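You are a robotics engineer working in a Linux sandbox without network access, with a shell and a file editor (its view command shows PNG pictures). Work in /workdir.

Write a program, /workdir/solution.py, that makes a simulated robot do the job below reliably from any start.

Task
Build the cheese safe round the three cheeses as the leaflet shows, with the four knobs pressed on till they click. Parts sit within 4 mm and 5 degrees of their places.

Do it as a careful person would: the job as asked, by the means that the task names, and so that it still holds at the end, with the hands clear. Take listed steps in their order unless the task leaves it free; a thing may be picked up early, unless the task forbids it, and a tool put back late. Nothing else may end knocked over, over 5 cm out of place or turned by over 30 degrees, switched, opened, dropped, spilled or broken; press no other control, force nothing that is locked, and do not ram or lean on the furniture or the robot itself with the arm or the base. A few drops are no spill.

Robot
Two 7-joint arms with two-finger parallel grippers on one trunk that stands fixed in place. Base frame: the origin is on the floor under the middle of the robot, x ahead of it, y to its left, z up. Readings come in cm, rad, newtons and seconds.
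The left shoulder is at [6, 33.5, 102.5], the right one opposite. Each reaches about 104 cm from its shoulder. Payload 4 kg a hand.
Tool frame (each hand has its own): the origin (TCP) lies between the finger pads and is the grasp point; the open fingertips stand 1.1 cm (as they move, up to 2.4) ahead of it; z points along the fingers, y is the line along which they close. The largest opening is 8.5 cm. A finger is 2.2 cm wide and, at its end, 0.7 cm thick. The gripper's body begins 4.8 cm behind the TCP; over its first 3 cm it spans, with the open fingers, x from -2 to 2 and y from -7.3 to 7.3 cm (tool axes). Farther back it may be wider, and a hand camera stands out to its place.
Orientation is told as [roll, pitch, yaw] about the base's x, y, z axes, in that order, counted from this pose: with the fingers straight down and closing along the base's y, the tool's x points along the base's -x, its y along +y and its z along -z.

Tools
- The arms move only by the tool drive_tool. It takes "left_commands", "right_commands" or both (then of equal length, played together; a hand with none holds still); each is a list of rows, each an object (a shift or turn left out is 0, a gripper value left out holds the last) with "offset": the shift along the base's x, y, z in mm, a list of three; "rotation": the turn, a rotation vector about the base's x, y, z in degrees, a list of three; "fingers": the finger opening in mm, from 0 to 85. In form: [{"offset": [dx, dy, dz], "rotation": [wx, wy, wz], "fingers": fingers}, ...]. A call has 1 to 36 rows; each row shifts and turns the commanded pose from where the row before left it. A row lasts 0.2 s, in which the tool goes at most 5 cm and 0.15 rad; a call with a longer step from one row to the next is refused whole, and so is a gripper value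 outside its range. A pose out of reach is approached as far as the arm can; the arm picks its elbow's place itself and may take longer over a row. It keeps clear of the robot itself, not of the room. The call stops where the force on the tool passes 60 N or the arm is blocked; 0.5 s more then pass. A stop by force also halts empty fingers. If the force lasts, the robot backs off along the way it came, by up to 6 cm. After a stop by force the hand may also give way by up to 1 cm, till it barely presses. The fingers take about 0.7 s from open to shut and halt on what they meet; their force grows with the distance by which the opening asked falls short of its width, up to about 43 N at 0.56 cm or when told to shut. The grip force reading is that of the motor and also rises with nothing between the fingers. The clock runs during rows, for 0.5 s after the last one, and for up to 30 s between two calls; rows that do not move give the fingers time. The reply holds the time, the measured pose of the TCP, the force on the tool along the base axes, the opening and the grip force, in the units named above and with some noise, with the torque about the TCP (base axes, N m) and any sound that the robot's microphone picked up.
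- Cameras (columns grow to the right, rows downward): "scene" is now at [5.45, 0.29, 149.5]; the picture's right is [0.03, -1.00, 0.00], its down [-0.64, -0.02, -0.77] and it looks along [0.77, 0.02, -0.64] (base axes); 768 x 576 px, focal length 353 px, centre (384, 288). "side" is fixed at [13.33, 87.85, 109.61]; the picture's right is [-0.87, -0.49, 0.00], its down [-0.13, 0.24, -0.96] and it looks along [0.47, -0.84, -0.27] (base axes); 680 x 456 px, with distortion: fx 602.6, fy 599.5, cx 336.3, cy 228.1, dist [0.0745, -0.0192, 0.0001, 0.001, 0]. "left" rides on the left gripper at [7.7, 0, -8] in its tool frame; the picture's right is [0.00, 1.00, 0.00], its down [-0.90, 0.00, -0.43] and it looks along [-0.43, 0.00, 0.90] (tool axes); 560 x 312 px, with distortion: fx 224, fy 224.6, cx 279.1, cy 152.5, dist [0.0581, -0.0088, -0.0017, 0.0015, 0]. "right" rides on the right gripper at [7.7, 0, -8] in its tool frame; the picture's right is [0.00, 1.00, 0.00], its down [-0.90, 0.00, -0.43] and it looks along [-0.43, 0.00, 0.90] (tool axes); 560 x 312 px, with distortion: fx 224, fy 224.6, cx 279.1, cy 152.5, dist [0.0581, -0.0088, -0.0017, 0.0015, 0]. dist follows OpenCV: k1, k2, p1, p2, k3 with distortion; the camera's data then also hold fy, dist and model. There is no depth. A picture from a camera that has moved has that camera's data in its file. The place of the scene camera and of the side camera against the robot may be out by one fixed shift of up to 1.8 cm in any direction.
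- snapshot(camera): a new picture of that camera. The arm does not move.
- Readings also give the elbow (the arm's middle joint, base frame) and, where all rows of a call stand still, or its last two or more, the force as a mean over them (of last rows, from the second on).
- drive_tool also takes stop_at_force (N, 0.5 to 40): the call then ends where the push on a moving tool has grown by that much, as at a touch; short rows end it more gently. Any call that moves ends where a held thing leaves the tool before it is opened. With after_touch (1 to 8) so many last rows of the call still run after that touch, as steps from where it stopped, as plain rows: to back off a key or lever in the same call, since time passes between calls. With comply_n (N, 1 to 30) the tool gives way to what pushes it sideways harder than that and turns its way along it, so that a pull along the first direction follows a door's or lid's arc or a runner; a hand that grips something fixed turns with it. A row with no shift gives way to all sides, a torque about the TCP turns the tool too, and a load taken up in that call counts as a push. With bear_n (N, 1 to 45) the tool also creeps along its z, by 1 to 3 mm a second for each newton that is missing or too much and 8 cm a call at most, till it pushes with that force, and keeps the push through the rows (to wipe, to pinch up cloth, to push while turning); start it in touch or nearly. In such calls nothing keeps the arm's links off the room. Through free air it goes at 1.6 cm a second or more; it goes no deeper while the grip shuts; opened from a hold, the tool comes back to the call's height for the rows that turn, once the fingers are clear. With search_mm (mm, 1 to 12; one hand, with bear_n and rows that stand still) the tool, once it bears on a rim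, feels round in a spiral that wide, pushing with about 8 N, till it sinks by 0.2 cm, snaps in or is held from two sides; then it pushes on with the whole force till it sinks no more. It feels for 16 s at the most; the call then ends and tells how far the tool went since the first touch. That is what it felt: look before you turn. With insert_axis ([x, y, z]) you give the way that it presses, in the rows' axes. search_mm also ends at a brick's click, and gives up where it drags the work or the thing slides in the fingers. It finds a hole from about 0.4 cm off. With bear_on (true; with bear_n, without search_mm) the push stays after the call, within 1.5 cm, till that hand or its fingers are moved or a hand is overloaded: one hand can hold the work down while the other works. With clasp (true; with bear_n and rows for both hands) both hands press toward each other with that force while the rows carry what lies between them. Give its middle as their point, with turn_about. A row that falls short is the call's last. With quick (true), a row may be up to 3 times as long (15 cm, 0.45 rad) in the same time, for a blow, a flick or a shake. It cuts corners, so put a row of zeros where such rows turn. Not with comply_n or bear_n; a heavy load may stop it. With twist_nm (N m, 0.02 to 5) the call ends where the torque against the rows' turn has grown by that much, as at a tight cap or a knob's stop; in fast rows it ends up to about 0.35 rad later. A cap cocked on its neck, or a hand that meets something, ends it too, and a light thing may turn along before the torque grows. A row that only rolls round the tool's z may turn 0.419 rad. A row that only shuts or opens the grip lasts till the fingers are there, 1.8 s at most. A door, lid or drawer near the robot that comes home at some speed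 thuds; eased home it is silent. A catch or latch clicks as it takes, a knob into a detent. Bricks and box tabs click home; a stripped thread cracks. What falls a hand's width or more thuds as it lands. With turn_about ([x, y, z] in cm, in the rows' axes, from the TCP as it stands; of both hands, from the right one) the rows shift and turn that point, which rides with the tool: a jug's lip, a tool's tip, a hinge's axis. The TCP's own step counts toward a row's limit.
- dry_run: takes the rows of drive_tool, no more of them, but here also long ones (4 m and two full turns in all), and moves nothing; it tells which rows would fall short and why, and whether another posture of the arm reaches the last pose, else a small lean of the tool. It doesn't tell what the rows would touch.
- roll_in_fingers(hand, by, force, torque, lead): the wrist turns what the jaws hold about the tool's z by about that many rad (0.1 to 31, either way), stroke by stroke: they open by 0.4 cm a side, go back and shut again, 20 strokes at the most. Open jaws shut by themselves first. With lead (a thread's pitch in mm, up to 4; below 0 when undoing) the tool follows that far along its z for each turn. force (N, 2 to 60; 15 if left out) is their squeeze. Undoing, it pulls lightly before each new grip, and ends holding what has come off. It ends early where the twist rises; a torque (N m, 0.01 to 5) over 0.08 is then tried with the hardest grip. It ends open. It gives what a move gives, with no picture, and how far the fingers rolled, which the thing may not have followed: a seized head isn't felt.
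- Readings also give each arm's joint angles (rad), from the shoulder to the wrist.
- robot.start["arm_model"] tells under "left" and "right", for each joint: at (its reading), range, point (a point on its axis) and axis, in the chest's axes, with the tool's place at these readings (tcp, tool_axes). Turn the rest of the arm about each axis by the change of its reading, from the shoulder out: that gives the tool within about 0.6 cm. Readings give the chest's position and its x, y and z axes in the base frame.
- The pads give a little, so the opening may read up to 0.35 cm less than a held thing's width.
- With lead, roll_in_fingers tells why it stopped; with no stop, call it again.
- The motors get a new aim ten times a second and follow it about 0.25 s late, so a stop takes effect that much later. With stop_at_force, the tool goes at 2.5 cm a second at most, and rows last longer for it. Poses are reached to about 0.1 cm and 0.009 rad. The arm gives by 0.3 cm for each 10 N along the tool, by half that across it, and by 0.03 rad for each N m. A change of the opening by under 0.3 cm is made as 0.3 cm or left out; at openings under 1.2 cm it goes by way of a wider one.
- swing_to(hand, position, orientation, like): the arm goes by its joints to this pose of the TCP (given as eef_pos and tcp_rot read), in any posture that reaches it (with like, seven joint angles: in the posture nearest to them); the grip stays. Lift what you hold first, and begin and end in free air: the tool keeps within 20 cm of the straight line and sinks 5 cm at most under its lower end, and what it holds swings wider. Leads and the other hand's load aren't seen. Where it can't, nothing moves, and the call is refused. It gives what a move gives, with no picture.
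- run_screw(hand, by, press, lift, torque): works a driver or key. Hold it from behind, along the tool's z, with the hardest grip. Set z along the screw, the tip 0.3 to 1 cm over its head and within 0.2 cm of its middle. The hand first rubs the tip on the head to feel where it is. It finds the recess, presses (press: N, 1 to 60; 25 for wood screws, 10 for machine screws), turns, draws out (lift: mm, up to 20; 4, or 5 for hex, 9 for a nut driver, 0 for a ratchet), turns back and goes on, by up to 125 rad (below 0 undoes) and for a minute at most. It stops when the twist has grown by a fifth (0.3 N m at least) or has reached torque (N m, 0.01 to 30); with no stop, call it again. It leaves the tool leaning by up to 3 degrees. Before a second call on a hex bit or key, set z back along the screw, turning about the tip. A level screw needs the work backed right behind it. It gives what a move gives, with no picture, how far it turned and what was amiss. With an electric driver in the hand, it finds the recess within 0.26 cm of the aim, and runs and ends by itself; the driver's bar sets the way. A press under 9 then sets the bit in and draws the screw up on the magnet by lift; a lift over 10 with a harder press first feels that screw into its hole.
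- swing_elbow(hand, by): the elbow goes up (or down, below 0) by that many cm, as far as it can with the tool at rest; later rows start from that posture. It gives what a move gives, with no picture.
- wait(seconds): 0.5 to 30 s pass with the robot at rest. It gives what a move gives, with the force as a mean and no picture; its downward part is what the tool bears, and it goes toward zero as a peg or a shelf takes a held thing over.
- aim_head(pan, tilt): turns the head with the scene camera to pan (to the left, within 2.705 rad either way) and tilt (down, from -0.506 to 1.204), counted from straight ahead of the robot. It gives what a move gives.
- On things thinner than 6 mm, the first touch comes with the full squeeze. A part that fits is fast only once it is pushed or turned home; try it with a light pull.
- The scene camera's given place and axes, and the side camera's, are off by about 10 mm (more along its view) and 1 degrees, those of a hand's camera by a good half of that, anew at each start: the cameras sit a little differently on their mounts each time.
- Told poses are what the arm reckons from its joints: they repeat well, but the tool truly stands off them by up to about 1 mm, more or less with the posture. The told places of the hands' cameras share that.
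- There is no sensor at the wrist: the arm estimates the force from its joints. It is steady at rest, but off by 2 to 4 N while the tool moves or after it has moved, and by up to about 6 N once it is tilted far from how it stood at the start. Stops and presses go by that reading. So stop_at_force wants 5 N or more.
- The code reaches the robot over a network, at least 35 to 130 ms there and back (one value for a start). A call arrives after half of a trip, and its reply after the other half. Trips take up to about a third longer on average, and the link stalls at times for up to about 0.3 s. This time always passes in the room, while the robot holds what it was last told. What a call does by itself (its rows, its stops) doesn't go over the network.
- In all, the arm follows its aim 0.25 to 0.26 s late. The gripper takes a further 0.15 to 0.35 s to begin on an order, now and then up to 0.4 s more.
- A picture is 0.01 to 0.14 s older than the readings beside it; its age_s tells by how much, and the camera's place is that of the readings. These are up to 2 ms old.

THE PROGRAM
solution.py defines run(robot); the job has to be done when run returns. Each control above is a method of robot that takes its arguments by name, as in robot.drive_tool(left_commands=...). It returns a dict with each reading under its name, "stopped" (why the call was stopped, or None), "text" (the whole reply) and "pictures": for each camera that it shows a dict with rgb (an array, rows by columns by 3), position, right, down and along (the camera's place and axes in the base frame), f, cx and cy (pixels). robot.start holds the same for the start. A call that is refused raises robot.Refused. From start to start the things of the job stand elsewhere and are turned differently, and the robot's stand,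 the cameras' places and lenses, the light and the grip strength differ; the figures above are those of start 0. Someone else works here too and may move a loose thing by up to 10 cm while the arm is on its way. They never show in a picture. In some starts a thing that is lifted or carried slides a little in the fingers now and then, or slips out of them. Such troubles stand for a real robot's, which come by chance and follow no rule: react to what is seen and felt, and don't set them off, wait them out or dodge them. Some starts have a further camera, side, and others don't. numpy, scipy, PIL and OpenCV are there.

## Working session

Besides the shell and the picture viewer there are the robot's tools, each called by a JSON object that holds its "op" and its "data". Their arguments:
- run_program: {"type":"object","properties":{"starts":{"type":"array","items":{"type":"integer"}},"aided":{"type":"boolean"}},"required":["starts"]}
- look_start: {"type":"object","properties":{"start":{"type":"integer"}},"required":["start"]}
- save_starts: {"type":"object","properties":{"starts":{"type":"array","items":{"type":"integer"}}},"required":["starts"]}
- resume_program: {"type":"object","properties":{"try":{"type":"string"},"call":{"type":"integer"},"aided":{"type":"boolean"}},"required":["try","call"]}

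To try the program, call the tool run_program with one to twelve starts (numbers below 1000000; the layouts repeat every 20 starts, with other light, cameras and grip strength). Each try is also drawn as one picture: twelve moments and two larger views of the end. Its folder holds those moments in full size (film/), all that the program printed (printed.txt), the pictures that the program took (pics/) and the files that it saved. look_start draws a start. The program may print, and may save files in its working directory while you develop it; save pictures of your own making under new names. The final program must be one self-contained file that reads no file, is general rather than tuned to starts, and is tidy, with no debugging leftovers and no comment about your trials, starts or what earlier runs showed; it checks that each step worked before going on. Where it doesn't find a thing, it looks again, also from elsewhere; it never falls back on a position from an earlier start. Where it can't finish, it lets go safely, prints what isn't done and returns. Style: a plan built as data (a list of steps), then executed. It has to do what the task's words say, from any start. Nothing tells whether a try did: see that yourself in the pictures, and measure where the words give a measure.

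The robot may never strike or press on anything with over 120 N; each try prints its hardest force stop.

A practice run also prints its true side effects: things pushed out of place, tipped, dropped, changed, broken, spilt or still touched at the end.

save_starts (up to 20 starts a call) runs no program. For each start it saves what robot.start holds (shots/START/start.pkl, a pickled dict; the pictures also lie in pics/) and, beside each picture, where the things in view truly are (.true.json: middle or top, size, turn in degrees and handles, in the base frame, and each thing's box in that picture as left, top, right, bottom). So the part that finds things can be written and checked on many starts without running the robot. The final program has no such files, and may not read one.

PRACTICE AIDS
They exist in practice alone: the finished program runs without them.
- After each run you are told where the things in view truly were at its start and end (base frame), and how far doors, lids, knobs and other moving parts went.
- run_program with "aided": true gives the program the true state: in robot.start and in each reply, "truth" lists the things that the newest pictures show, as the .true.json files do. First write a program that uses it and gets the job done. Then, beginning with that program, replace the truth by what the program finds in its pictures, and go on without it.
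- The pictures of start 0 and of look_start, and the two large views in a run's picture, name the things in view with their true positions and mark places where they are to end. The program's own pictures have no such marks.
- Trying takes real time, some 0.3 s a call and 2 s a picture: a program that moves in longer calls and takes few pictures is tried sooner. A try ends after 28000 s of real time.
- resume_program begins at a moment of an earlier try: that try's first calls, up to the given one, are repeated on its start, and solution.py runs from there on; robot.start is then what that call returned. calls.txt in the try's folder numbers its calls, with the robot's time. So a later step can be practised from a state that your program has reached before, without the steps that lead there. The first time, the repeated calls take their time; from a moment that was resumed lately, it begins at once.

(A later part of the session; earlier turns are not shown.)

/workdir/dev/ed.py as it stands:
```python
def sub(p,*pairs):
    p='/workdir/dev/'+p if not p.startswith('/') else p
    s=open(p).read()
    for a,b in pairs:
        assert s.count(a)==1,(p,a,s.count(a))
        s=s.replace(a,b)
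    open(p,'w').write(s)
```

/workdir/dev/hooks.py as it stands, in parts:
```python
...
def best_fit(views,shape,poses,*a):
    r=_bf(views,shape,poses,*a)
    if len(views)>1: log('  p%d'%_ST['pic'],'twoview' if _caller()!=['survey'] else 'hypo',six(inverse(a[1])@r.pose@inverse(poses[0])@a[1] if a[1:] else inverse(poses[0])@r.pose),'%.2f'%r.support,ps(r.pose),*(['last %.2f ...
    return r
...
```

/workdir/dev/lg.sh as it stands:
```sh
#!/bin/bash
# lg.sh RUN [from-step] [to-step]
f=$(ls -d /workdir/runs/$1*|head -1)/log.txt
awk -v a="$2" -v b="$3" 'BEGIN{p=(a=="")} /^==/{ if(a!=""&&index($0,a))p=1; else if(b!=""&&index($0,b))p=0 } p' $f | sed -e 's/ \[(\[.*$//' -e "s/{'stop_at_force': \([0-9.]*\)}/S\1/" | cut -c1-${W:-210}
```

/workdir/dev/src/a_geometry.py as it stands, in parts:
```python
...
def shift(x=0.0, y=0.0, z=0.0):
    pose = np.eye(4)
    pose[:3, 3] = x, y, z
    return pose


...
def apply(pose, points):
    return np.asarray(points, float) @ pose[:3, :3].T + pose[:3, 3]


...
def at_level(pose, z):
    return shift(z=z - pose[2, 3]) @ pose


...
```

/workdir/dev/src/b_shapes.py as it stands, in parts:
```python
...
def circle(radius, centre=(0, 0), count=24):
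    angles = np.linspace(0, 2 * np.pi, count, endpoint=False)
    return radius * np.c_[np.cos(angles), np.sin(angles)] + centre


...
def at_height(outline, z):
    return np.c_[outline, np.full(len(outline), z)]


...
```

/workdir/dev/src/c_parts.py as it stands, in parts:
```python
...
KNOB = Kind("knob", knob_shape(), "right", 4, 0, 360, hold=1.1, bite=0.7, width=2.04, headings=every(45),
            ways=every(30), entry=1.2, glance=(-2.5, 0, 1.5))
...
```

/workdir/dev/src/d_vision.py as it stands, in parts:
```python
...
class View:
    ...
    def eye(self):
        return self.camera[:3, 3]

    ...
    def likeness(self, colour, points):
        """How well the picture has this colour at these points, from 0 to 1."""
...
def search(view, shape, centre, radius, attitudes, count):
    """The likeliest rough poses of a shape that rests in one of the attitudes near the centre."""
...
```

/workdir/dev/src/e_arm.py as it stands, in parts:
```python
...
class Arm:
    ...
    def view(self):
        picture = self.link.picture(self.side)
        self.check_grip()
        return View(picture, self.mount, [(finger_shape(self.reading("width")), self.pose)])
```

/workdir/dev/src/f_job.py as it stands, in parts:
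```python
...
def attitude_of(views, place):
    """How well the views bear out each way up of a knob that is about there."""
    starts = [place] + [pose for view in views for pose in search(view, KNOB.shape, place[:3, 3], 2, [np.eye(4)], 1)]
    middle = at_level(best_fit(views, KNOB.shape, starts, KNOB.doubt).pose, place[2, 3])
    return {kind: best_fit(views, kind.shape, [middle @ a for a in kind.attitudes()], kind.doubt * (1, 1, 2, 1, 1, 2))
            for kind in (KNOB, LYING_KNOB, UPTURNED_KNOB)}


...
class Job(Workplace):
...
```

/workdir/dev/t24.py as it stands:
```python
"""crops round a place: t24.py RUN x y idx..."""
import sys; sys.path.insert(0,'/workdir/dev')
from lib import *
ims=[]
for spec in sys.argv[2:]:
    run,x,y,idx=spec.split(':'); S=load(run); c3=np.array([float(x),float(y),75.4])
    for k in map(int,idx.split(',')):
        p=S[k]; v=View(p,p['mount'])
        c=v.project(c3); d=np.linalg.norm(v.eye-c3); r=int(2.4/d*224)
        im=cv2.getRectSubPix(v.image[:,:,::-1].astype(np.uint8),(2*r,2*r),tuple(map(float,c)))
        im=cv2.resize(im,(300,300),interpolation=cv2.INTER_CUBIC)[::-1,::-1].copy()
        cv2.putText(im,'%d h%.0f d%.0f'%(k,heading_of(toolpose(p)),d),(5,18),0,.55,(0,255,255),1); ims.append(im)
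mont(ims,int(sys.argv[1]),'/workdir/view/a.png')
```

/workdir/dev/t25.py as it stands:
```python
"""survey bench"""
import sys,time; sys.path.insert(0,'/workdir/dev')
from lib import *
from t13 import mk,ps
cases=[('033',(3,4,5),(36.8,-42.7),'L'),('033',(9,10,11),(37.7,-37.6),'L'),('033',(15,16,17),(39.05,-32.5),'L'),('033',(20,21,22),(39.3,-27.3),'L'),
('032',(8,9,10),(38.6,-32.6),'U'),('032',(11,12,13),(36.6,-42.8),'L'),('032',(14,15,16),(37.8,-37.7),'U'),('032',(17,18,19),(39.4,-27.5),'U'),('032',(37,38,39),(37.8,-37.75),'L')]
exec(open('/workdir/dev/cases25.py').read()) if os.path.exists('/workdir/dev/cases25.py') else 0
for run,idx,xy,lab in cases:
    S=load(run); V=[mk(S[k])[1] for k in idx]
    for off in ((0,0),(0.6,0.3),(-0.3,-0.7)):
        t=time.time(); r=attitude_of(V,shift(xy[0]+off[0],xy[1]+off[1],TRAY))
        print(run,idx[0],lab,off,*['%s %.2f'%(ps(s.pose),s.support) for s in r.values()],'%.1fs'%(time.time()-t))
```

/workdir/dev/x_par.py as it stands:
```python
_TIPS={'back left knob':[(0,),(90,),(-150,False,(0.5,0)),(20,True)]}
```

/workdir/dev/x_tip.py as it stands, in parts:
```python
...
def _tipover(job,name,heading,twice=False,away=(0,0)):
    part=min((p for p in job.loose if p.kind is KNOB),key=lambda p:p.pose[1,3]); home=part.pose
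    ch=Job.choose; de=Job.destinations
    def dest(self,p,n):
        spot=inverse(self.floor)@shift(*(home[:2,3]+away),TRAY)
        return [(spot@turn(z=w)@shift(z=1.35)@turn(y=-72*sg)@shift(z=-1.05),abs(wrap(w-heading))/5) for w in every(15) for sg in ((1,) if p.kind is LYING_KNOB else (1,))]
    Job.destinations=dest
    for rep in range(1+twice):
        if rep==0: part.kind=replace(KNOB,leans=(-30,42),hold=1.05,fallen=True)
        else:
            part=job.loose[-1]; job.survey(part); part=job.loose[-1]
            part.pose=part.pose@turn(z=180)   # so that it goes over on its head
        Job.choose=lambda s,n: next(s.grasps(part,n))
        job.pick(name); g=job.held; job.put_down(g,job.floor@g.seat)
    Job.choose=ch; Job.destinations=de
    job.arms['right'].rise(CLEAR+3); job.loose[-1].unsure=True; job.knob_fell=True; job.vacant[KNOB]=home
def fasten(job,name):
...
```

```bash
cd /workdir/dev; python3 - <<'E'
import sys; sys.path.insert(0,'/workdir/dev')
from ed import sub
sub('src/f_job.py',
("""    starts = [place] + [pose for view in views for pose in search(view, KNOB.shape, place[:3, 3], 2, [np.eye(4)], 1)]
    middle = at_level(best_fit(views, KNOB.shape, starts, KNOB.doubt).pose, place[2, 3])
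""","""    points = apply(place, at_height(np.concatenate([circle(r, count=int(30 * r)) for r in np.arange(0.1, 2, 0.2)]), 1))
    brass = np.mean([view.likeness("brass", points[None])[0] for view in views], 0)
    middle = shift(*np.average(points, 0, brass ** 4 + 1e-6)[:2], place[2, 3])
"""))
sub('x_tip.py',("""    for rep in range(1+twice):
        if rep==0""","""    try:
      for rep in range(1+twice):
        if rep==0"""),
("""    Job.choose=ch; Job.destinations=de
""","""    finally: Job.choose=ch; Job.destinations=de
"""))
E
OMP_NUM_THREADS=1 python3 t25.py | cut -c1-150; cd ..; echo "_TIPS={'back left knob':[(20,True),(90,),(-150,False,(0.5,0))]}" > dev/x_par.py; python3 dev/build.py resume 030_start14 "back left knob" dev/x_tip.py dev/x_par.py
```

```text
033 3 L (0, 0) (36.57 -42.66 74.49 y-0.0 t0.0) 0.49 (36.55 -42.64 74.28 y105.2 t0.0) 0.75 (36.61 -42.64 74.37 y-0.0 t0.0) 0.53 0.5s
033 3 L (0.6, 0.3) (36.57 -42.66 74.49 y-0.0 t0.0) 0.49 (36.55 -42.64 74.28 y105.3 t0.0) 0.75 (36.61 -42.64 74.37 y-0.0 t0.0) 0.53 0.5s
033 3 L (-0.3, -0.7) (36.57 -42.66 74.49 y-0.0 t0.0) 0.49 (36.55 -42.64 74.28 y104.9 t0.0) 0.75 (36.61 -42.64 74.37 y-0.0 t0.0) 0.53 0.5s
033 9 L (0, 0) (37.56 -37.67 74.54 y-0.0 t0.0) 0.57 (37.48 -37.70 74.25 y-119.1 t0.0) 0.69 (37.56 -37.66 74.34 y-0.0 t0.0) 0.51 0.5s
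033 9 L (0.6, 0.3) (37.56 -37.67 74.56 y-0.0 t0.0) 0.58 (37.48 -37.69 74.25 y-119.1 t0.0) 0.69 (37.55 -37.67 74.35 y-0.0 t0.0) 0.50 0.5s
033 9 L (-0.3, -0.7) (37.55 -37.67 74.54 y-0.0 t0.0) 0.57 (37.48 -37.69 74.25 y-119.2 t0.0) 0.69 (37.53 -37.68 74.31 y-0.0 t0.0) 0.49 0.5s
033 15 L (0, 0) (38.88 -32.08 74.52 y-0.0 t0.0) 0.61 (38.85 -32.08 74.21 y43.2 t0.0) 0.81 (38.93 -32.11 74.49 y-0.0 t0.0) 0.62 0.5s
033 15 L (0.6, 0.3) (38.88 -32.08 74.52 y-0.0 t0.0) 0.61 (38.85 -32.08 74.21 y43.2 t0.0) 0.81 (38.93 -32.11 74.48 y-0.0 t0.0) 0.62 0.6s
033 15 L (-0.3, -0.7) (38.88 -32.08 74.52 y-0.0 t0.0) 0.61 (38.85 -32.07 74.20 y42.7 t0.0) 0.81 (38.93 -32.11 74.48 y-0.0 t0.0) 0.62 0.5s
033 20 L (0, 0) (39.26 -27.43 74.55 y-0.0 t0.0) 0.50 (39.19 -27.43 74.18 y-105.7 t0.0) 0.73 (39.21 -27.41 74.30 y-0.0 t0.0) 0.52 0.5s
033 20 L (0.6, 0.3) (39.25 -27.43 74.55 y-0.0 t0.0) 0.51 (39.19 -27.43 74.18 y-106.1 t0.0) 0.73 (39.21 -27.40 74.33 y-0.0 t0.0) 0.51 0.5s
033 20 L (-0.3, -0.7) (39.25 -27.43 74.55 y-0.0 t0.0) 0.51 (39.19 -27.42 74.19 y-107.7 t0.0) 0.73 (39.21 -27.41 74.30 y-0.0 t0.0) 0.51 0.5s
032 8 U (0, 0) (38.59 -32.61 74.33 y-0.0 t0.0) 0.75 (38.53 -32.81 74.18 y79.7 t0.0) 0.56 (38.59 -32.60 74.13 y-0.0 t0.0) 0.74 0.5s
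032 8 U (0.6, 0.3) (38.59 -32.61 74.33 y-0.0 t0.0) 0.75 (38.53 -32.80 74.16 y79.6 t0.0) 0.55 (38.59 -32.60 74.13 y-0.0 t0.0) 0.74 0.5s
032 8 U (-0.3, -0.7) (38.59 -32.61 74.33 y-0.0 t0.0) 0.75 (38.53 -32.80 74.17 y79.7 t0.0) 0.55 (38.59 -32.60 74.13 y-0.0 t0.0) 0.74 0.5s
032 11 L (0, 0) (36.57 -42.68 74.32 y-0.0 t0.0) 0.52 (36.58 -42.70 74.29 y101.5 t0.0) 0.75 (36.61 -42.68 74.36 y-0.0 t0.0) 0.56 0.5s
032 11 L (0.6, 0.3) (36.57 -42.68 74.33 y-0.0 t0.0) 0.52 (36.58 -42.70 74.29 y101.5 t0.0) 0.75 (36.61 -42.68 74.36 y-0.0 t0.0) 0.56 0.5s
032 11 L (-0.3, -0.7) (36.57 -42.68 74.33 y-0.0 t0.0) 0.52 (36.58 -42.70 74.29 y101.5 t0.0) 0.75 (36.61 -42.68 74.36 y-0.0 t0.0) 0.56 0.5s
032 14 U (0, 0) (37.77 -37.73 74.29 y-0.0 t0.0) 0.78 (37.59 -37.95 74.56 y45.2 t0.0) 0.59 (37.78 -37.73 74.07 y-0.0 t0.0) 0.78 0.5s
032 14 U (0.6, 0.3) (37.77 -37.73 74.28 y-0.0 t0.0) 0.77 (37.60 -37.95 74.59 y45.6 t0.0) 0.60 (37.78 -37.73 74.07 y-0.0 t0.0) 0.78 0.5s
032 14 U (-0.3, -0.7) (37.77 -37.73 74.29 y-0.0 t0.0) 0.78 (37.60 -37.95 74.59 y45.7 t0.0) 0.61 (37.78 -37.73 74.07 y-0.0 t0.0) 0.78 0.5s
032 17 U (0, 0) (39.43 -27.49 74.33 y-0.0 t0.0) 0.75 (39.32 -27.74 74.57 y67.0 t0.0) 0.57 (39.44 -27.49 74.12 y-0.0 t0.0) 0.76 0.5s
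032 17 U (0.6, 0.3) (39.42 -27.49 74.32 y-0.0 t0.0) 0.75 (39.32 -27.74 74.61 y66.5 t0.0) 0.57 (39.44 -27.49 74.12 y-0.0 t0.0) 0.76 0.5s
032 17 U (-0.3, -0.7) (39.43 -27.49 74.32 y-0.0 t0.0) 0.75 (39.33 -27.74 74.60 y67.8 t0.0) 0.57 (39.44 -27.49 74.12 y-0.0 t0.0) 0.76 0.5s
032 37 L (0, 0) (37.69 -37.91 74.12 y-0.0 t0.0) 0.47 (37.71 -37.85 74.18 y-121.5 t0.0) 0.71 (37.70 -37.92 73.92 y-0.0 t0.0) 0.55 0.4s
032 37 L (0.6, 0.3) (37.68 -37.90 74.12 y-0.0 t0.0) 0.48 (37.71 -37.85 74.18 y-121.5 t0.0) 0.71 (37.70 -37.92 73.94 y-0.0 t0.0) 0.55 0.4s
032 37 L (-0.3, -0.7) (37.69 -37.91 74.12 y-0.0 t0.0) 0.47 (37.71 -37.85 74.18 y-121.5 t0.0) 0.70 (37.69 -37.92 73.93 y-0.0 t0.0) 0.56 0.4s
030_start14 call 598 press on the back left knob
1825 lines
```

{"op": "resume_program", "data": {"try": "030_start14", "call": 598, "aided": true}}

```text
start 14: the program ran to its end; ended at 2022 s after 1019 calls; force stops 0; side effects: none; picture: runs/034_start14/film.png
truly, at the start (base frame, cm): cheese safe floor middle [54.2, -5.8, 75.3], turned -79.0 degrees; grooved post middle [45.4, -28.5, 81.4], turned -99.0 degrees; grooved post middle [44.6, -33.6, 81.4], turned -9.0 degrees; grooved post middle [43.8, -38.7, 81.4], turned -99.0 degrees; grooved post middle [43.0, -43.9, 81.4], turned -9.0 degrees; gauze panel middle [50.2, -37.1, 79.3], turned -99.0 degrees; gauze panel middle [54.2, -37.8, 79.3], turned -99.0 degrees; gauze panel middle [58.1, -38.4, 79.3], turned -99.0 degrees; sliding gauze door middle [62.4, -39.1, 81.1], turned -99.0 degrees; small camembert middle [40.2, 34.3, 75.7], turned 10.0 degrees; blue cheese wedge middle [41.5, 26.7, 76.0], turned 10.0 degrees; waxed gouda block middle [42.7, 19.9, 75.7], turned 10.0 degrees; cheese safe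 roof middle [56.9, 29.8, 76.5], turned -80.0 degrees; brass knob middle [39.3, -27.5, 75.4], turned -99.0 degrees; brass knob middle [38.5, -32.6, 75.4], turned -99.0 degrees; brass knob middle [37.7, -37.8, 75.4], turned -99.0 degrees
truly, at the end (base frame, cm): cheese safe floor middle [54.2, -5.8, 75.3], turned -79.0 degrees; grooved post middle [60.0, 2.6, 81.9], turned 10.0 degrees; grooved post middle [45.8, -0.1, 81.9], turned 101.0 degrees; grooved post middle [62.7, -11.5, 81.9], turned -79.0 degrees; grooved post middle [48.6, -14.2, 81.9], turned -169.0 degrees; gauze panel middle [52.9, 1.3, 81.5], turned -169.0 degrees; gauze panel middle [61.3, -4.5, 81.5], turned -79.0 degrees; gauze panel middle [55.7, -12.8, 81.5], turned -169.0 degrees; sliding gauze door middle [47.2, -7.1, 83.3], turned -79.0 degrees; small camembert middle [56.1, -2.6, 77.9], turned 20.0 degrees; blue cheese wedge middle [57.3, -8.7, 78.2], turned 11.0 degrees; waxed gouda block middle [50.8, -6.3, 77.9], turned 100.0 degrees; cheese safe roof middle [54.3, -5.8, 88.7], turned -79.0 degrees; brass knob middle [60.5, 3.3, 88.9], turned -89.0 degrees; brass knob middle [63.4, -12.0, 88.9], turned -89.0 degrees; brass knob middle [45.1, 0.4, 88.9], turned -92.0 degrees
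The cheese safe is built.
```

```bash
cd /workdir; W=200 bash dev/lg.sh 034 | grep -v "^    #" | grep -v " safe \| inspect " | head -150
```

```text
== press on the back left knob  (call 598, 0 s real)
  p0 near knob [0.10 -0.15 -0.10 | 0.0 0.0 0.0] 0.80 (36.82 -42.89 74.26 y-0.0 t0.0)
  p1 twoview [0.10 0.02 0.16 | 0.0 0.0 0.0] 0.75 (36.92 -42.87 74.42 y-0.0 t0.0) last 0.87
    squeeze #615 0.000 -> w 2.08 F 25.6 [37.76, -42.91, 77.42]
  PUTDOWN (36.98 -43.70 75.43 y-75.0 t72.0)
  p4 hypo [-0.01 0.07 0.06 | 0.0 0.0 0.0] 0.49 (36.59 -42.66 74.46 y-0.0 t0.0)
  p4 hypo [0.00 -0.08 -0.16 | 0.0 0.0 -75.8] 0.78 (36.60 -42.64 74.24 y104.2 t0.0)
  p4 hypo [0.03 0.09 -0.04 | 0.0 0.0 0.0] 0.50 (36.63 -42.63 74.36 y-0.0 t0.0)
  p4 SURVEY [('lying', '(36.60 -42.64 74.24 y104.2 t0.0)')]
  p5 near knob [0.11 -0.00 0.11 | 0.0 0.0 -0.3] 0.75 (36.63 -42.75 74.35 y-76.1 t0.0)
  p6 twoview [0.05 0.02 0.06 | 0.0 0.0 0.0] 0.88 (36.66 -42.80 74.41 y-76.1 t0.0) last 0.91
    squeeze #663 0.000 -> w 2.04 F 26.0 [36.84, -43.61, 77.34]
    ELBOW #669 drive_tool [7.01, -65.88, 128.8] [35.65, -43.72, 78.6] [  -0.   42. -135.] [ 1.6 -0.9  2.5  2.4 -0.7  0.3  2.6]
  PUTDOWN (37.42 -42.03 75.43 y45.0 t72.0)
  TIPPED
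  p10 hypo [0.05 0.06 0.19 | 0.0 0.0 0.0] 0.83 (36.43 -42.93 74.59 y-0.0 t0.0)
  p10 hypo [0.03 0.05 -0.38 | 0.0 0.0 156.2] 0.47 (36.35 -43.03 74.02 y-23.8 t0.0)
  p10 hypo [0.05 0.06 -0.02 | 0.0 0.0 0.0] 0.82 (36.43 -42.92 74.38 y-0.0 t0.0)
  p10 SURVEY [('upright', '(36.43 -42.93 74.59 y-0.0 t0.0)')]
  p11 near knob [0.08 -0.14 -0.08 | 0.0 0.0 0.0] 0.90 (37.65 -37.75 74.27 y-0.0 t0.0)
  p12 twoview [0.11 0.02 0.15 | 0.0 0.0 0.0] 0.79 (37.76 -37.72 74.42 y-0.0 t0.0) last 0.86
    squeeze #713 0.000 -> w 2.08 F 25.8 [38.65, -37.7, 77.37]
  PUTDOWN (38.06 -36.74 75.43 y60.0 t72.0)
  TIPPED
  p16 hypo [0.17 0.29 -0.15 | 0.0 0.0 0.0] 0.54 (37.79 -37.50 74.25 y-0.0 t0.0)
  p16 hypo [-0.10 -0.20 -0.11 | -0.0 -0.0 -120.5] 0.64 (37.72 -37.58 74.29 y59.5 t0.0)
  p16 hypo [0.17 0.12 0.10 | 0.0 0.0 0.0] 0.44 (37.79 -37.66 74.50 y-0.0 t0.0)
  p16 SURVEY [('lying', '(37.72 -37.58 74.29 y59.5 t0.0)')]
  p17 near knob [-0.24 -0.02 -0.03 | 0.0 0.0 0.0] 0.89 (36.19 -42.95 74.56 y-0.0 t0.0)
  p18 twoview [0.11 0.01 0.12 | 0.0 0.0 0.0] 0.84 (36.30 -42.94 74.69 y-0.0 t0.0) last 0.80
    squeeze #757 0.000 -> w 1.92 F 25.9 [37.14, -42.87, 77.56]
  PUTDOWN (36.06 -43.43 75.43 y-150.0 t72.0)
  TIPPED
  p22 hypo [0.03 0.06 -0.17 | 0.0 0.0 0.0] 0.56 (37.01 -42.87 74.23 y-0.0 t0.0)
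  p22 hypo [-0.08 -0.12 -0.15 | 0.0 0.0 25.2] 0.69 (37.06 -42.81 74.25 y-154.8 t0.0)
  p22 hypo [0.15 0.11 -0.26 | 0.0 0.0 0.0] 0.49 (37.14 -42.82 74.14 y-0.0 t0.0)
  p22 SURVEY [('lying', '(37.06 -42.81 74.25 y-154.8 t0.0)')]
  choose (39.25 -27.34 74.34 y-0.0 t0.0) pick h45 lean 0 pitch 0 -> h55 cost 0.0
  p23 near knob [0.12 -0.19 -0.05 | 0.0 0.0 0.0] 0.70 (39.37 -27.53 74.29 y-0.0 t0.0)
  p24 twoview [0.02 -0.01 0.02 | 0.0 0.0 0.0] 0.78 (39.39 -27.54 74.31 y-0.0 t0.0) last 0.81
    squeeze #807 0.000 -> w 2.08 F 25.7 [39.36, -27.54, 77.02]
  p25 held [0.02 -0.06 -0.03 | -0.0 0.0 -0.0] 0.80 0.80
== press on the back right knob  (call 839, 172 s real)
  choose (38.55 -32.50 74.40 y-0.0 t0.0) pick h135 lean 0 pitch 0 -> h146 cost 0.0
  p28 near knob [0.10 -0.19 -0.12 | 0.0 0.0 0.0] 0.63 (38.65 -32.69 74.28 y-0.0 t0.0)
  p29 twoview [0.02 0.01 0.02 | 0.0 0.0 0.0] 0.76 (38.67 -32.68 74.31 y-0.0 t0.0) last 0.77
    squeeze #853 0.000 -> w 2.08 F 25.9 [38.66, -32.69, 77.06]
  p30 held [-0.03 -0.01 0.04 | -0.0 0.0 -0.0] 0.90 0.91
== press on the front left knob  (call 890, 214 s real)
  choose (37.72 -37.58 74.29 y59.5 t0.0) pick h60 lean 30 pitch 0 -> h60 cost 6.0
  p33 near knob [-0.09 -0.01 0.02 | 0.0 0.0 -1.2] 0.85 (37.69 -37.67 74.31 y58.3 t0.0)
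  p34 twoview [0.08 0.01 0.09 | 0.0 0.0 1.5] 0.90 (37.72 -37.59 74.40 y59.8 t0.0) last 0.88
    squeeze #907 0.000 -> w 2.04 F 25.8 [38.09, -36.89, 77.35]
  PUTDOWN (39.17 -31.82 75.42 y60.0 t72.0)
  p37 hypo [0.02 -0.27 -0.10 | 0.0 0.0 0.0] 0.53 (38.65 -32.58 74.30 y-0.0 t0.0)
  p37 hypo [0.01 0.19 -0.60 | 0.0 0.0 145.8] 0.51 (38.63 -32.50 73.80 y-34.2 t0.0)
  p37 hypo [0.06 -0.09 -0.31 | 0.0 0.0 0.0] 0.55 (38.70 -32.40 74.09 y-0.0 t0.0)
  p37 SURVEY [('upturned', '(38.70 -32.40 74.09 y-0.0 t0.0)')]
  choose (38.70 -32.40 74.09 y-0.0 t0.0) pick h0 lean 30 pitch 0 -> h60 cost 6.2
  p38 near knob [0.01 -0.09 0.45 | 0.0 0.0 0.0] 0.50 (38.71 -32.49 74.53 y-0.0 t0.0)
  p39 twoview [0.53 -0.04 0.43 | 0.0 0.0 0.0] 0.49 (39.24 -32.53 74.97 y-0.0 t0.0) last 0.45
    squeeze #948 0.000 -> w 2.00 F 25.8 [40.1, -32.48, 77.89]
  PUTDOWN (39.17 -31.82 75.42 y60.0 t72.0)
  p42 hypo [0.03 0.07 0.15 | 0.0 0.0 0.0] 0.62 (38.47 -32.74 74.55 y-0.0 t0.0)
  p42 hypo [0.01 -0.09 -0.15 | -0.0 -0.0 -129.4] 0.76 (38.43 -32.72 74.25 y50.6 t0.0)
  p42 hypo [0.08 0.08 0.18 | 0.0 0.0 0.0] 0.58 (38.52 -32.73 74.58 y-0.0 t0.0)
  p42 SURVEY [('lying', '(38.43 -32.72 74.25 y50.6 t0.0)')]
  choose (38.43 -32.72 74.25 y50.6 t0.0) pick h51 lean 30 pitch 0 -> h60 cost 6.0
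  p43 near knob [-0.19 -0.01 0.01 | 0.0 0.0 -0.2] 0.94 (38.31 -32.87 74.26 y50.4 t0.0)
  p44 twoview [0.10 0.00 0.11 | 0.0 0.0 -0.3] 0.83 (38.38 -32.80 74.37 y50.1 t0.0) last 0.80
    squeeze #992 0.000 -> w 2.04 F 25.7 [38.86, -32.18, 77.2]
  PUTDOWN (39.17 -31.82 75.42 y60.0 t72.0)
  p47 hypo [0.06 0.11 -0.15 | 0.0 0.0 0.0] 0.75 (38.37 -33.03 74.25 y-0.0 t0.0)
  p47 hypo [0.03 0.13 0.08 | -0.0 -0.0 -113.0] 0.60 (38.29 -33.27 74.48 y67.0 t0.0)
  p47 hypo [0.07 0.12 -0.35 | 0.0 0.0 0.0] 0.73 (38.38 -33.02 74.05 y-0.0 t0.0)
  p47 SURVEY [('upright', '(38.37 -33.03 74.25 y-0.0 t0.0)')]
  choose (38.37 -33.03 74.25 y-0.0 t0.0) pick h90 lean 0 pitch 0 -> h101 cost 0.0
  p48 near knob [0.02 -0.05 0.01 | 0.0 0.0 0.0] 0.75 (38.39 -33.08 74.26 y-0.0 t0.0)
  p49 twoview [0.02 0.00 0.05 | 0.0 0.0 0.0] 0.79 (38.41 -33.08 74.31 y-0.0 t0.0) last 0.83
    squeeze #1034 0.000 -> w 2.04 F 25.6 [38.41, -33.07, 77.02]
  p50 held [0.03 -0.08 -0.09 | -0.0 -0.0 -0.0] 0.90 0.90
== press on the front right knob  (call 1067, 342 s real)
  choose (37.06 -42.81 74.25 y-154.8 t0.0) pick h-65 lean 0 pitch 0 -> h-60 cost 30.0
  p53 near knob [-0.01 -0.01 0.08 | 0.0 0.0 -0.1] 0.69 (37.07 -42.80 74.33 y-154.8 t0.0)
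  p54 twoview [-0.00 0.04 0.08 | 0.0 0.0 -0.9] 0.85 (37.08 -42.84 74.41 y-155.7 t0.0) last 0.85
    squeeze #1084 0.000 -> w 2.08 F 25.7 [37.07, -42.83, 77.15]
  PUTDOWN (38.41 -33.08 74.45 y-150.0 t0.0)
  p57 hypo [0.07 0.15 0.13 | 0.0 0.0 0.0] 0.50 (38.50 -32.93 74.53 y-0.0 t0.0)
  p57 hypo [-0.02 -0.10 -0.22 | 0.0 0.0 30.0] 0.72 (38.45 -32.98 74.18 y-150.0 t0.0)
  p57 hypo [0.05 0.15 -0.11 | 0.0 0.0 0.0] 0.51 (38.47 -32.94 74.29 y-0.0 t0.0)
  p57 SURVEY [('lying', '(38.45 -32.98 74.18 y-150.0 t0.0)')]
  choose (38.45 -32.98 74.18 y-150.0 t0.0) pick h-60 lean 0 pitch 0 -> h-60 cost 30.0
  p58 near knob [-0.03 -0.07 0.06 | 0.0 0.0 -1.0] 0.65 (38.43 -32.91 74.24 y-151.0 t0.0)
  p59 twoview [0.00 0.03 0.06 | 0.0 0.0 0.1] 0.82 (38.45 -32.93 74.30 y-150.9 t0.0) last 0.83
    squeeze #1126 0.000 -> w 2.08 F 25.9 [38.48, -32.91, 76.89]
  PUTDOWN (38.41 -33.08 74.45 y-150.0 t0.0)
  p62 hypo [-0.08 0.02 -0.41 | 0.0 0.0 0.0] 0.52 (38.46 -33.33 73.99 y-0.0 t0.0)
  p62 hypo [-0.02 -0.08 -0.25 | 0.0 0.0 27.6] 0.73 (38.56 -33.27 74.15 y-152.4 t0.0)
  p62 hypo [-0.09 0.05 -0.59 | 0.0 0.0 0.0] 0.48 (38.45 -33.31 73.81 y-0.0 t0.0)
  p62 SURVEY [('lying', '(38.56 -33.27 74.15 y-152.4 t0.0)')]
  choose (38.56 -33.27 74.15 y-152.4 t0.0) pick h-62 lean 0 pitch 0 -> h-60 cost 30.0
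  p63 near knob [-0.03 -0.08 0.07 | 0.0 0.0 2.2] 0.69 (38.56 -33.18 74.21 y-150.2 t0.0)
  p64 twoview [-0.00 -0.01 0.02 | 0.0 0.0 -0.7] 0.84 (38.56 -33.17 74.24 y-150.9 t0.0) last 0.84
    squeeze #1168 0.000 -> w 2.04 F 25.9 [38.53, -33.23, 76.88]
  PUTDOWN (38.41 -33.08 74.45 y-150.0 t0.0)
  p67 hypo [0.15 0.08 0.06 | 0.0 0.0 0.0] 0.54 (38.58 -33.18 74.46 y-0.0 t0.0)
  p67 hypo [-0.06 -0.08 -0.23 | 0.0 0.0 28.9] 0.75 (38.49 -33.18 74.17 y-151.1 t0.0)
  p67 hypo [0.12 0.13 -0.11 | 0.0 0.0 0.0] 0.55 (38.55 -33.14 74.29 y-0.0 t0.0)
  p67 SURVEY [('lying', '(38.49 -33.18 74.17 y-151.1 t0.0)')]
  choose (38.49 -33.18 74.17 y-151.1 t0.0) pick h-61 lean 0 pitch 0 -> h-60 cost 30.0
  p68 near knob [-0.04 -0.05 0.08 | 0.0 0.0 -0.1] 0.68 (38.50 -33.12 74.25 y-151.2 t0.0)
  p69 twoview [0.00 -0.00 0.04 | 0.0 0.0 -0.7] 0.79 (38.49 -33.11 74.29 y-152.0 t0.0) last 0.83
    squeeze #1210 0.000 -> w 2.04 F 25.6 [38.47, -33.14, 76.9]
  PUTDOWN (38.41 -33.08 74.45 y-150.0 t0.0)
  TROUBLE Trouble('no knob could be taken up the right way')
== press on the front right knob  (call 1221, 431 s real)
  p72 hypo [0.06 0.11 -0.10 | 0.0 0.0 0.0] 0.53 (38.45 -33.17 74.30 y-0.0 t0.0)
  p72 hypo [-0.04 -0.08 -0.23 | 0.0 0.0 31.6] 0.71 (38.42 -33.19 74.17 y-148.4 t0.0)
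  p72 hypo [0.08 0.16 -0.02 | 0.0 0.0 0.0] 0.50 (38.46 -33.12 74.38 y-0.0 t0.0)
  p72 SURVEY [('lying', '(38.42 -33.19 74.17 y-148.4 t0.0)')]
  choose (38.42 -33.19 74.17 y-148.4 t0.0) pick h-58 lean 0 pitch 0 -> h-60 cost 30.0
  p73 near knob [-0.02 -0.08 0.07 | 0.0 0.0 -1.6] 0.73 (38.40 -33.11 74.25 y-150.1 t0.0)
  p74 twoview [-0.01 0.01 0.03 | 0.0 0.0 -0.7] 0.80 (38.41 -33.11 74.28 y-150.8 t0.0) last 0.83
    squeeze #1253 0.000 -> w 2.04 F 26.0 [38.44, -33.14, 76.94]
  PUTDOWN (38.41 -33.08 74.45 y-150.0 t0.0)
  p77 hypo [-0.04 0.03 -0.29 | 0.0 0.0 0.0] 0.51 (38.37 -33.20 74.11 y-0.0 t0.0)
  p77 hypo [-0.05 -0.09 -0.26 | 0.0 0.0 29.7] 0.71 (38.46 -33.15 74.14 y-150.3 t0.0)
  p77 hypo [-0.04 0.07 -0.59 | 0.0 0.0 0.0] 0.52 (38.38 -33.17 73.81 y-0.0 t0.0)
  p77 SURVEY [('lying', '(38.46 -33.15 74.14 y-150.3 t0.0)')]
  choose (38.46 -33.15 74.14 y-150.3 t0.0) pick h-60 lean 0 pitch 0 -> h-60 cost 30.0
  p78 near knob [-0.02 -0.08 0.09 | 0.0 0.0 -0.3] 0.65 (38.44 -33.07 74.23 y-150.6 t0.0)
  p79 twoview [-0.01 -0.01 0.04 | 0.0 0.0 -0.6] 0.81 (38.45 -33.05 74.28 y-151.2 t0.0) last 0.87
    squeeze #1295 0.000 -> w 2.04 F 25.7 [38.48, -33.05, 76.95]
  PUTDOWN (38.41 -33.08 74.45 y-150.0 t0.0)
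  p82 hypo [0.10 0.09 0.01 | 0.0 0.0 0.0] 0.52 (38.55 -33.16 74.41 y-0.0 t0.0)
  p82 hypo [-0.05 -0.09 -0.21 | 0.0 0.0 30.6] 0.75 (38.50 -33.15 74.19 y-149.4 t0.0)
  p82 hypo [0.11 0.12 -0.12 | 0.0 0.0 0.0] 0.52 (38.56 -33.13 74.28 y-0.0 t0.0)
  p82 SURVEY [('lying', '(38.50 -33.15 74.19 y-149.4 t0.0)')]
  choose (38.50 -33.15 74.19 y-149.4 t0.0) pick h-59 lean 0 pitch 0 -> h-60 cost 30.0
  p83 near knob [0.01 -0.08 0.05 | 0.0 0.0 -1.0] 0.65 (38.46 -33.09 74.23 y-150.4 t0.0)
  p84 twoview [-0.03 -0.01 0.05 | 0.0 0.0 -0.3] 0.74 (38.48 -33.07 74.28 y-150.8 t0.0) last 0.82
    squeeze #1334 0.000 -> w 2.04 F 25.4 [38.46, -33.08, 76.9]
  PUTDOWN (38.41 -33.08 74.45 y-150.0 t0.0)
  p87 hypo [0.09 0.14 0.12 | 0.0 0.0 0.0] 0.51 (38.52 -33.11 74.52 y-0.0 t0.0)
  p87 hypo [-0.07 -0.09 -0.18 | 0.0 0.0 29.2] 0.71 (38.50 -33.17 74.22 y-150.8 t0.0)
  p87 hypo [0.08 0.16 -0.13 | 0.0 0.0 0.0] 0.53 (38.52 -33.10 74.27 y-0.0 t0.0)
  p87 SURVEY [('lying', '(38.50 -33.17 74.22 y-150.8 t0.0)')]
  choose (38.50 -33.17 74.22 y-150.8 t0.0) pick h-61 lean 0 pitch 0 -> h-60 cost 30.0
  p88 near knob [-0.04 -0.12 -0.02 | 0.0 0.0 -0.8] 0.67 (38.48 -33.04 74.20 y-151.6 t0.0)
  p89 twoview [-0.02 -0.00 0.00 | 0.0 0.0 0.5] 0.82 (38.50 -33.03 74.21 y-151.1 t0.0) last 0.80
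```

```bash
cd /workdir; python3 dev/t24.py 6 034:36.4:-42.9:8,9,10,17,18 034:38.6:-32.5:34,35,36,37,38,39,40,41,42,44,45,46,47; W=220 bash dev/lg.sh 034 "front left knob" "front right knob" | grep -A12 "squeeze #907\|squeeze #992" | cut -c1-150; grep ELBOW runs/034_start14/log.txt
```

```text
    squeeze #907 0.000 -> w 2.04 F 25.8 [38.09, -36.89, 77.35]
    #913 t1176 r S8 [37.92, -34.02, 77.05] F [0.6, -0.5, -2.3] w 2.04 25.8  
  PUTDOWN (39.17 -31.82 75.42 y60.0 t72.0)
  p37 hypo [0.02 -0.27 -0.10 | 0.0 0.0 0.0] 0.53 (38.65 -32.58 74.30 y-0.0 t0.0)
  p37 hypo [0.01 0.19 -0.60 | 0.0 0.0 145.8] 0.51 (38.63 -32.50 73.80 y-34.2 t0.0)
  p37 hypo [0.06 -0.09 -0.31 | 0.0 0.0 0.0] 0.55 (38.70 -32.40 74.09 y-0.0 t0.0)
  p37 SURVEY [('upturned', '(38.70 -32.40 74.09 y-0.0 t0.0)')]
  choose (38.70 -32.40 74.09 y-0.0 t0.0) pick h0 lean 30 pitch 0 -> h60 cost 6.2
  p38 near knob [0.01 -0.09 0.45 | 0.0 0.0 0.0] 0.50 (38.71 -32.49 74.53 y-0.0 t0.0)
    #941 t1210 r S12 [39.57, -32.43, 77.54] F [-0.2, -1.6, -0.3] w 3.8 0.1  
  p39 twoview [0.53 -0.04 0.43 | 0.0 0.0 0.0] 0.49 (39.24 -32.53 74.97 y-0.0 t0.0) last 0.45
    squeeze #948 0.000 -> w 2.00 F 25.8 [40.1, -32.48, 77.89]
    #954 t1227 r {'hand': 'right', 'by': 6.472258637831857} [37.9, -33.97, 78.67] F [0.1, -0.4, -2.4] w 2.0 25.8  
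--
    squeeze #992 0.000 -> w 2.04 F 25.7 [38.86, -32.18, 77.2]
    #998 t1284 r {'hand': 'right', 'by': 4.382412037747741} [37.94, -33.95, 78.52] F [-0.4, -1.2, -3.0] w 2.04 25.8  
    #999 t1286 r S8 [37.99, -33.99, 76.97] F [-0.8, -1.9, -2.1] w 2.04 26.2  
  PUTDOWN (39.17 -31.82 75.42 y60.0 t72.0)
  p47 hypo [0.06 0.11 -0.15 | 0.0 0.0 0.0] 0.75 (38.37 -33.03 74.25 y-0.0 t0.0)
  p47 hypo [0.03 0.13 0.08 | -0.0 -0.0 -113.0] 0.60 (38.29 -33.27 74.48 y67.0 t0.0)
  p47 hypo [0.07 0.12 -0.35 | 0.0 0.0 0.0] 0.73 (38.38 -33.02 74.05 y-0.0 t0.0)
  p47 SURVEY [('upright', '(38.37 -33.03 74.25 y-0.0 t0.0)')]
  choose (38.37 -33.03 74.25 y-0.0 t0.0) pick h90 lean 0 pitch 0 -> h101 cost 0.0
  p48 near knob [0.02 -0.05 0.01 | 0.0 0.0 0.0] 0.75 (38.39 -33.08 74.26 y-0.0 t0.0)
    #1028 t1323 r S12 [38.41, -33.07, 77.0] F [-1.2, -0.5, -1.0] w 3.88 0.0  
  p49 twoview [0.02 0.00 0.05 | 0.0 0.0 0.0] 0.79 (38.41 -33.08 74.31 y-0.0 t0.0) last 0.83
    squeeze #1034 0.000 -> w 2.04 F 25.6 [38.41, -33.07, 77.02]
    ELBOW #669 drive_tool [7.01, -65.88, 128.8] [35.65, -43.72, 78.6] [  -0.   42. -135.] [ 1.6 -0.9  2.5  2.4 -0.7  0.3  2.6]
```

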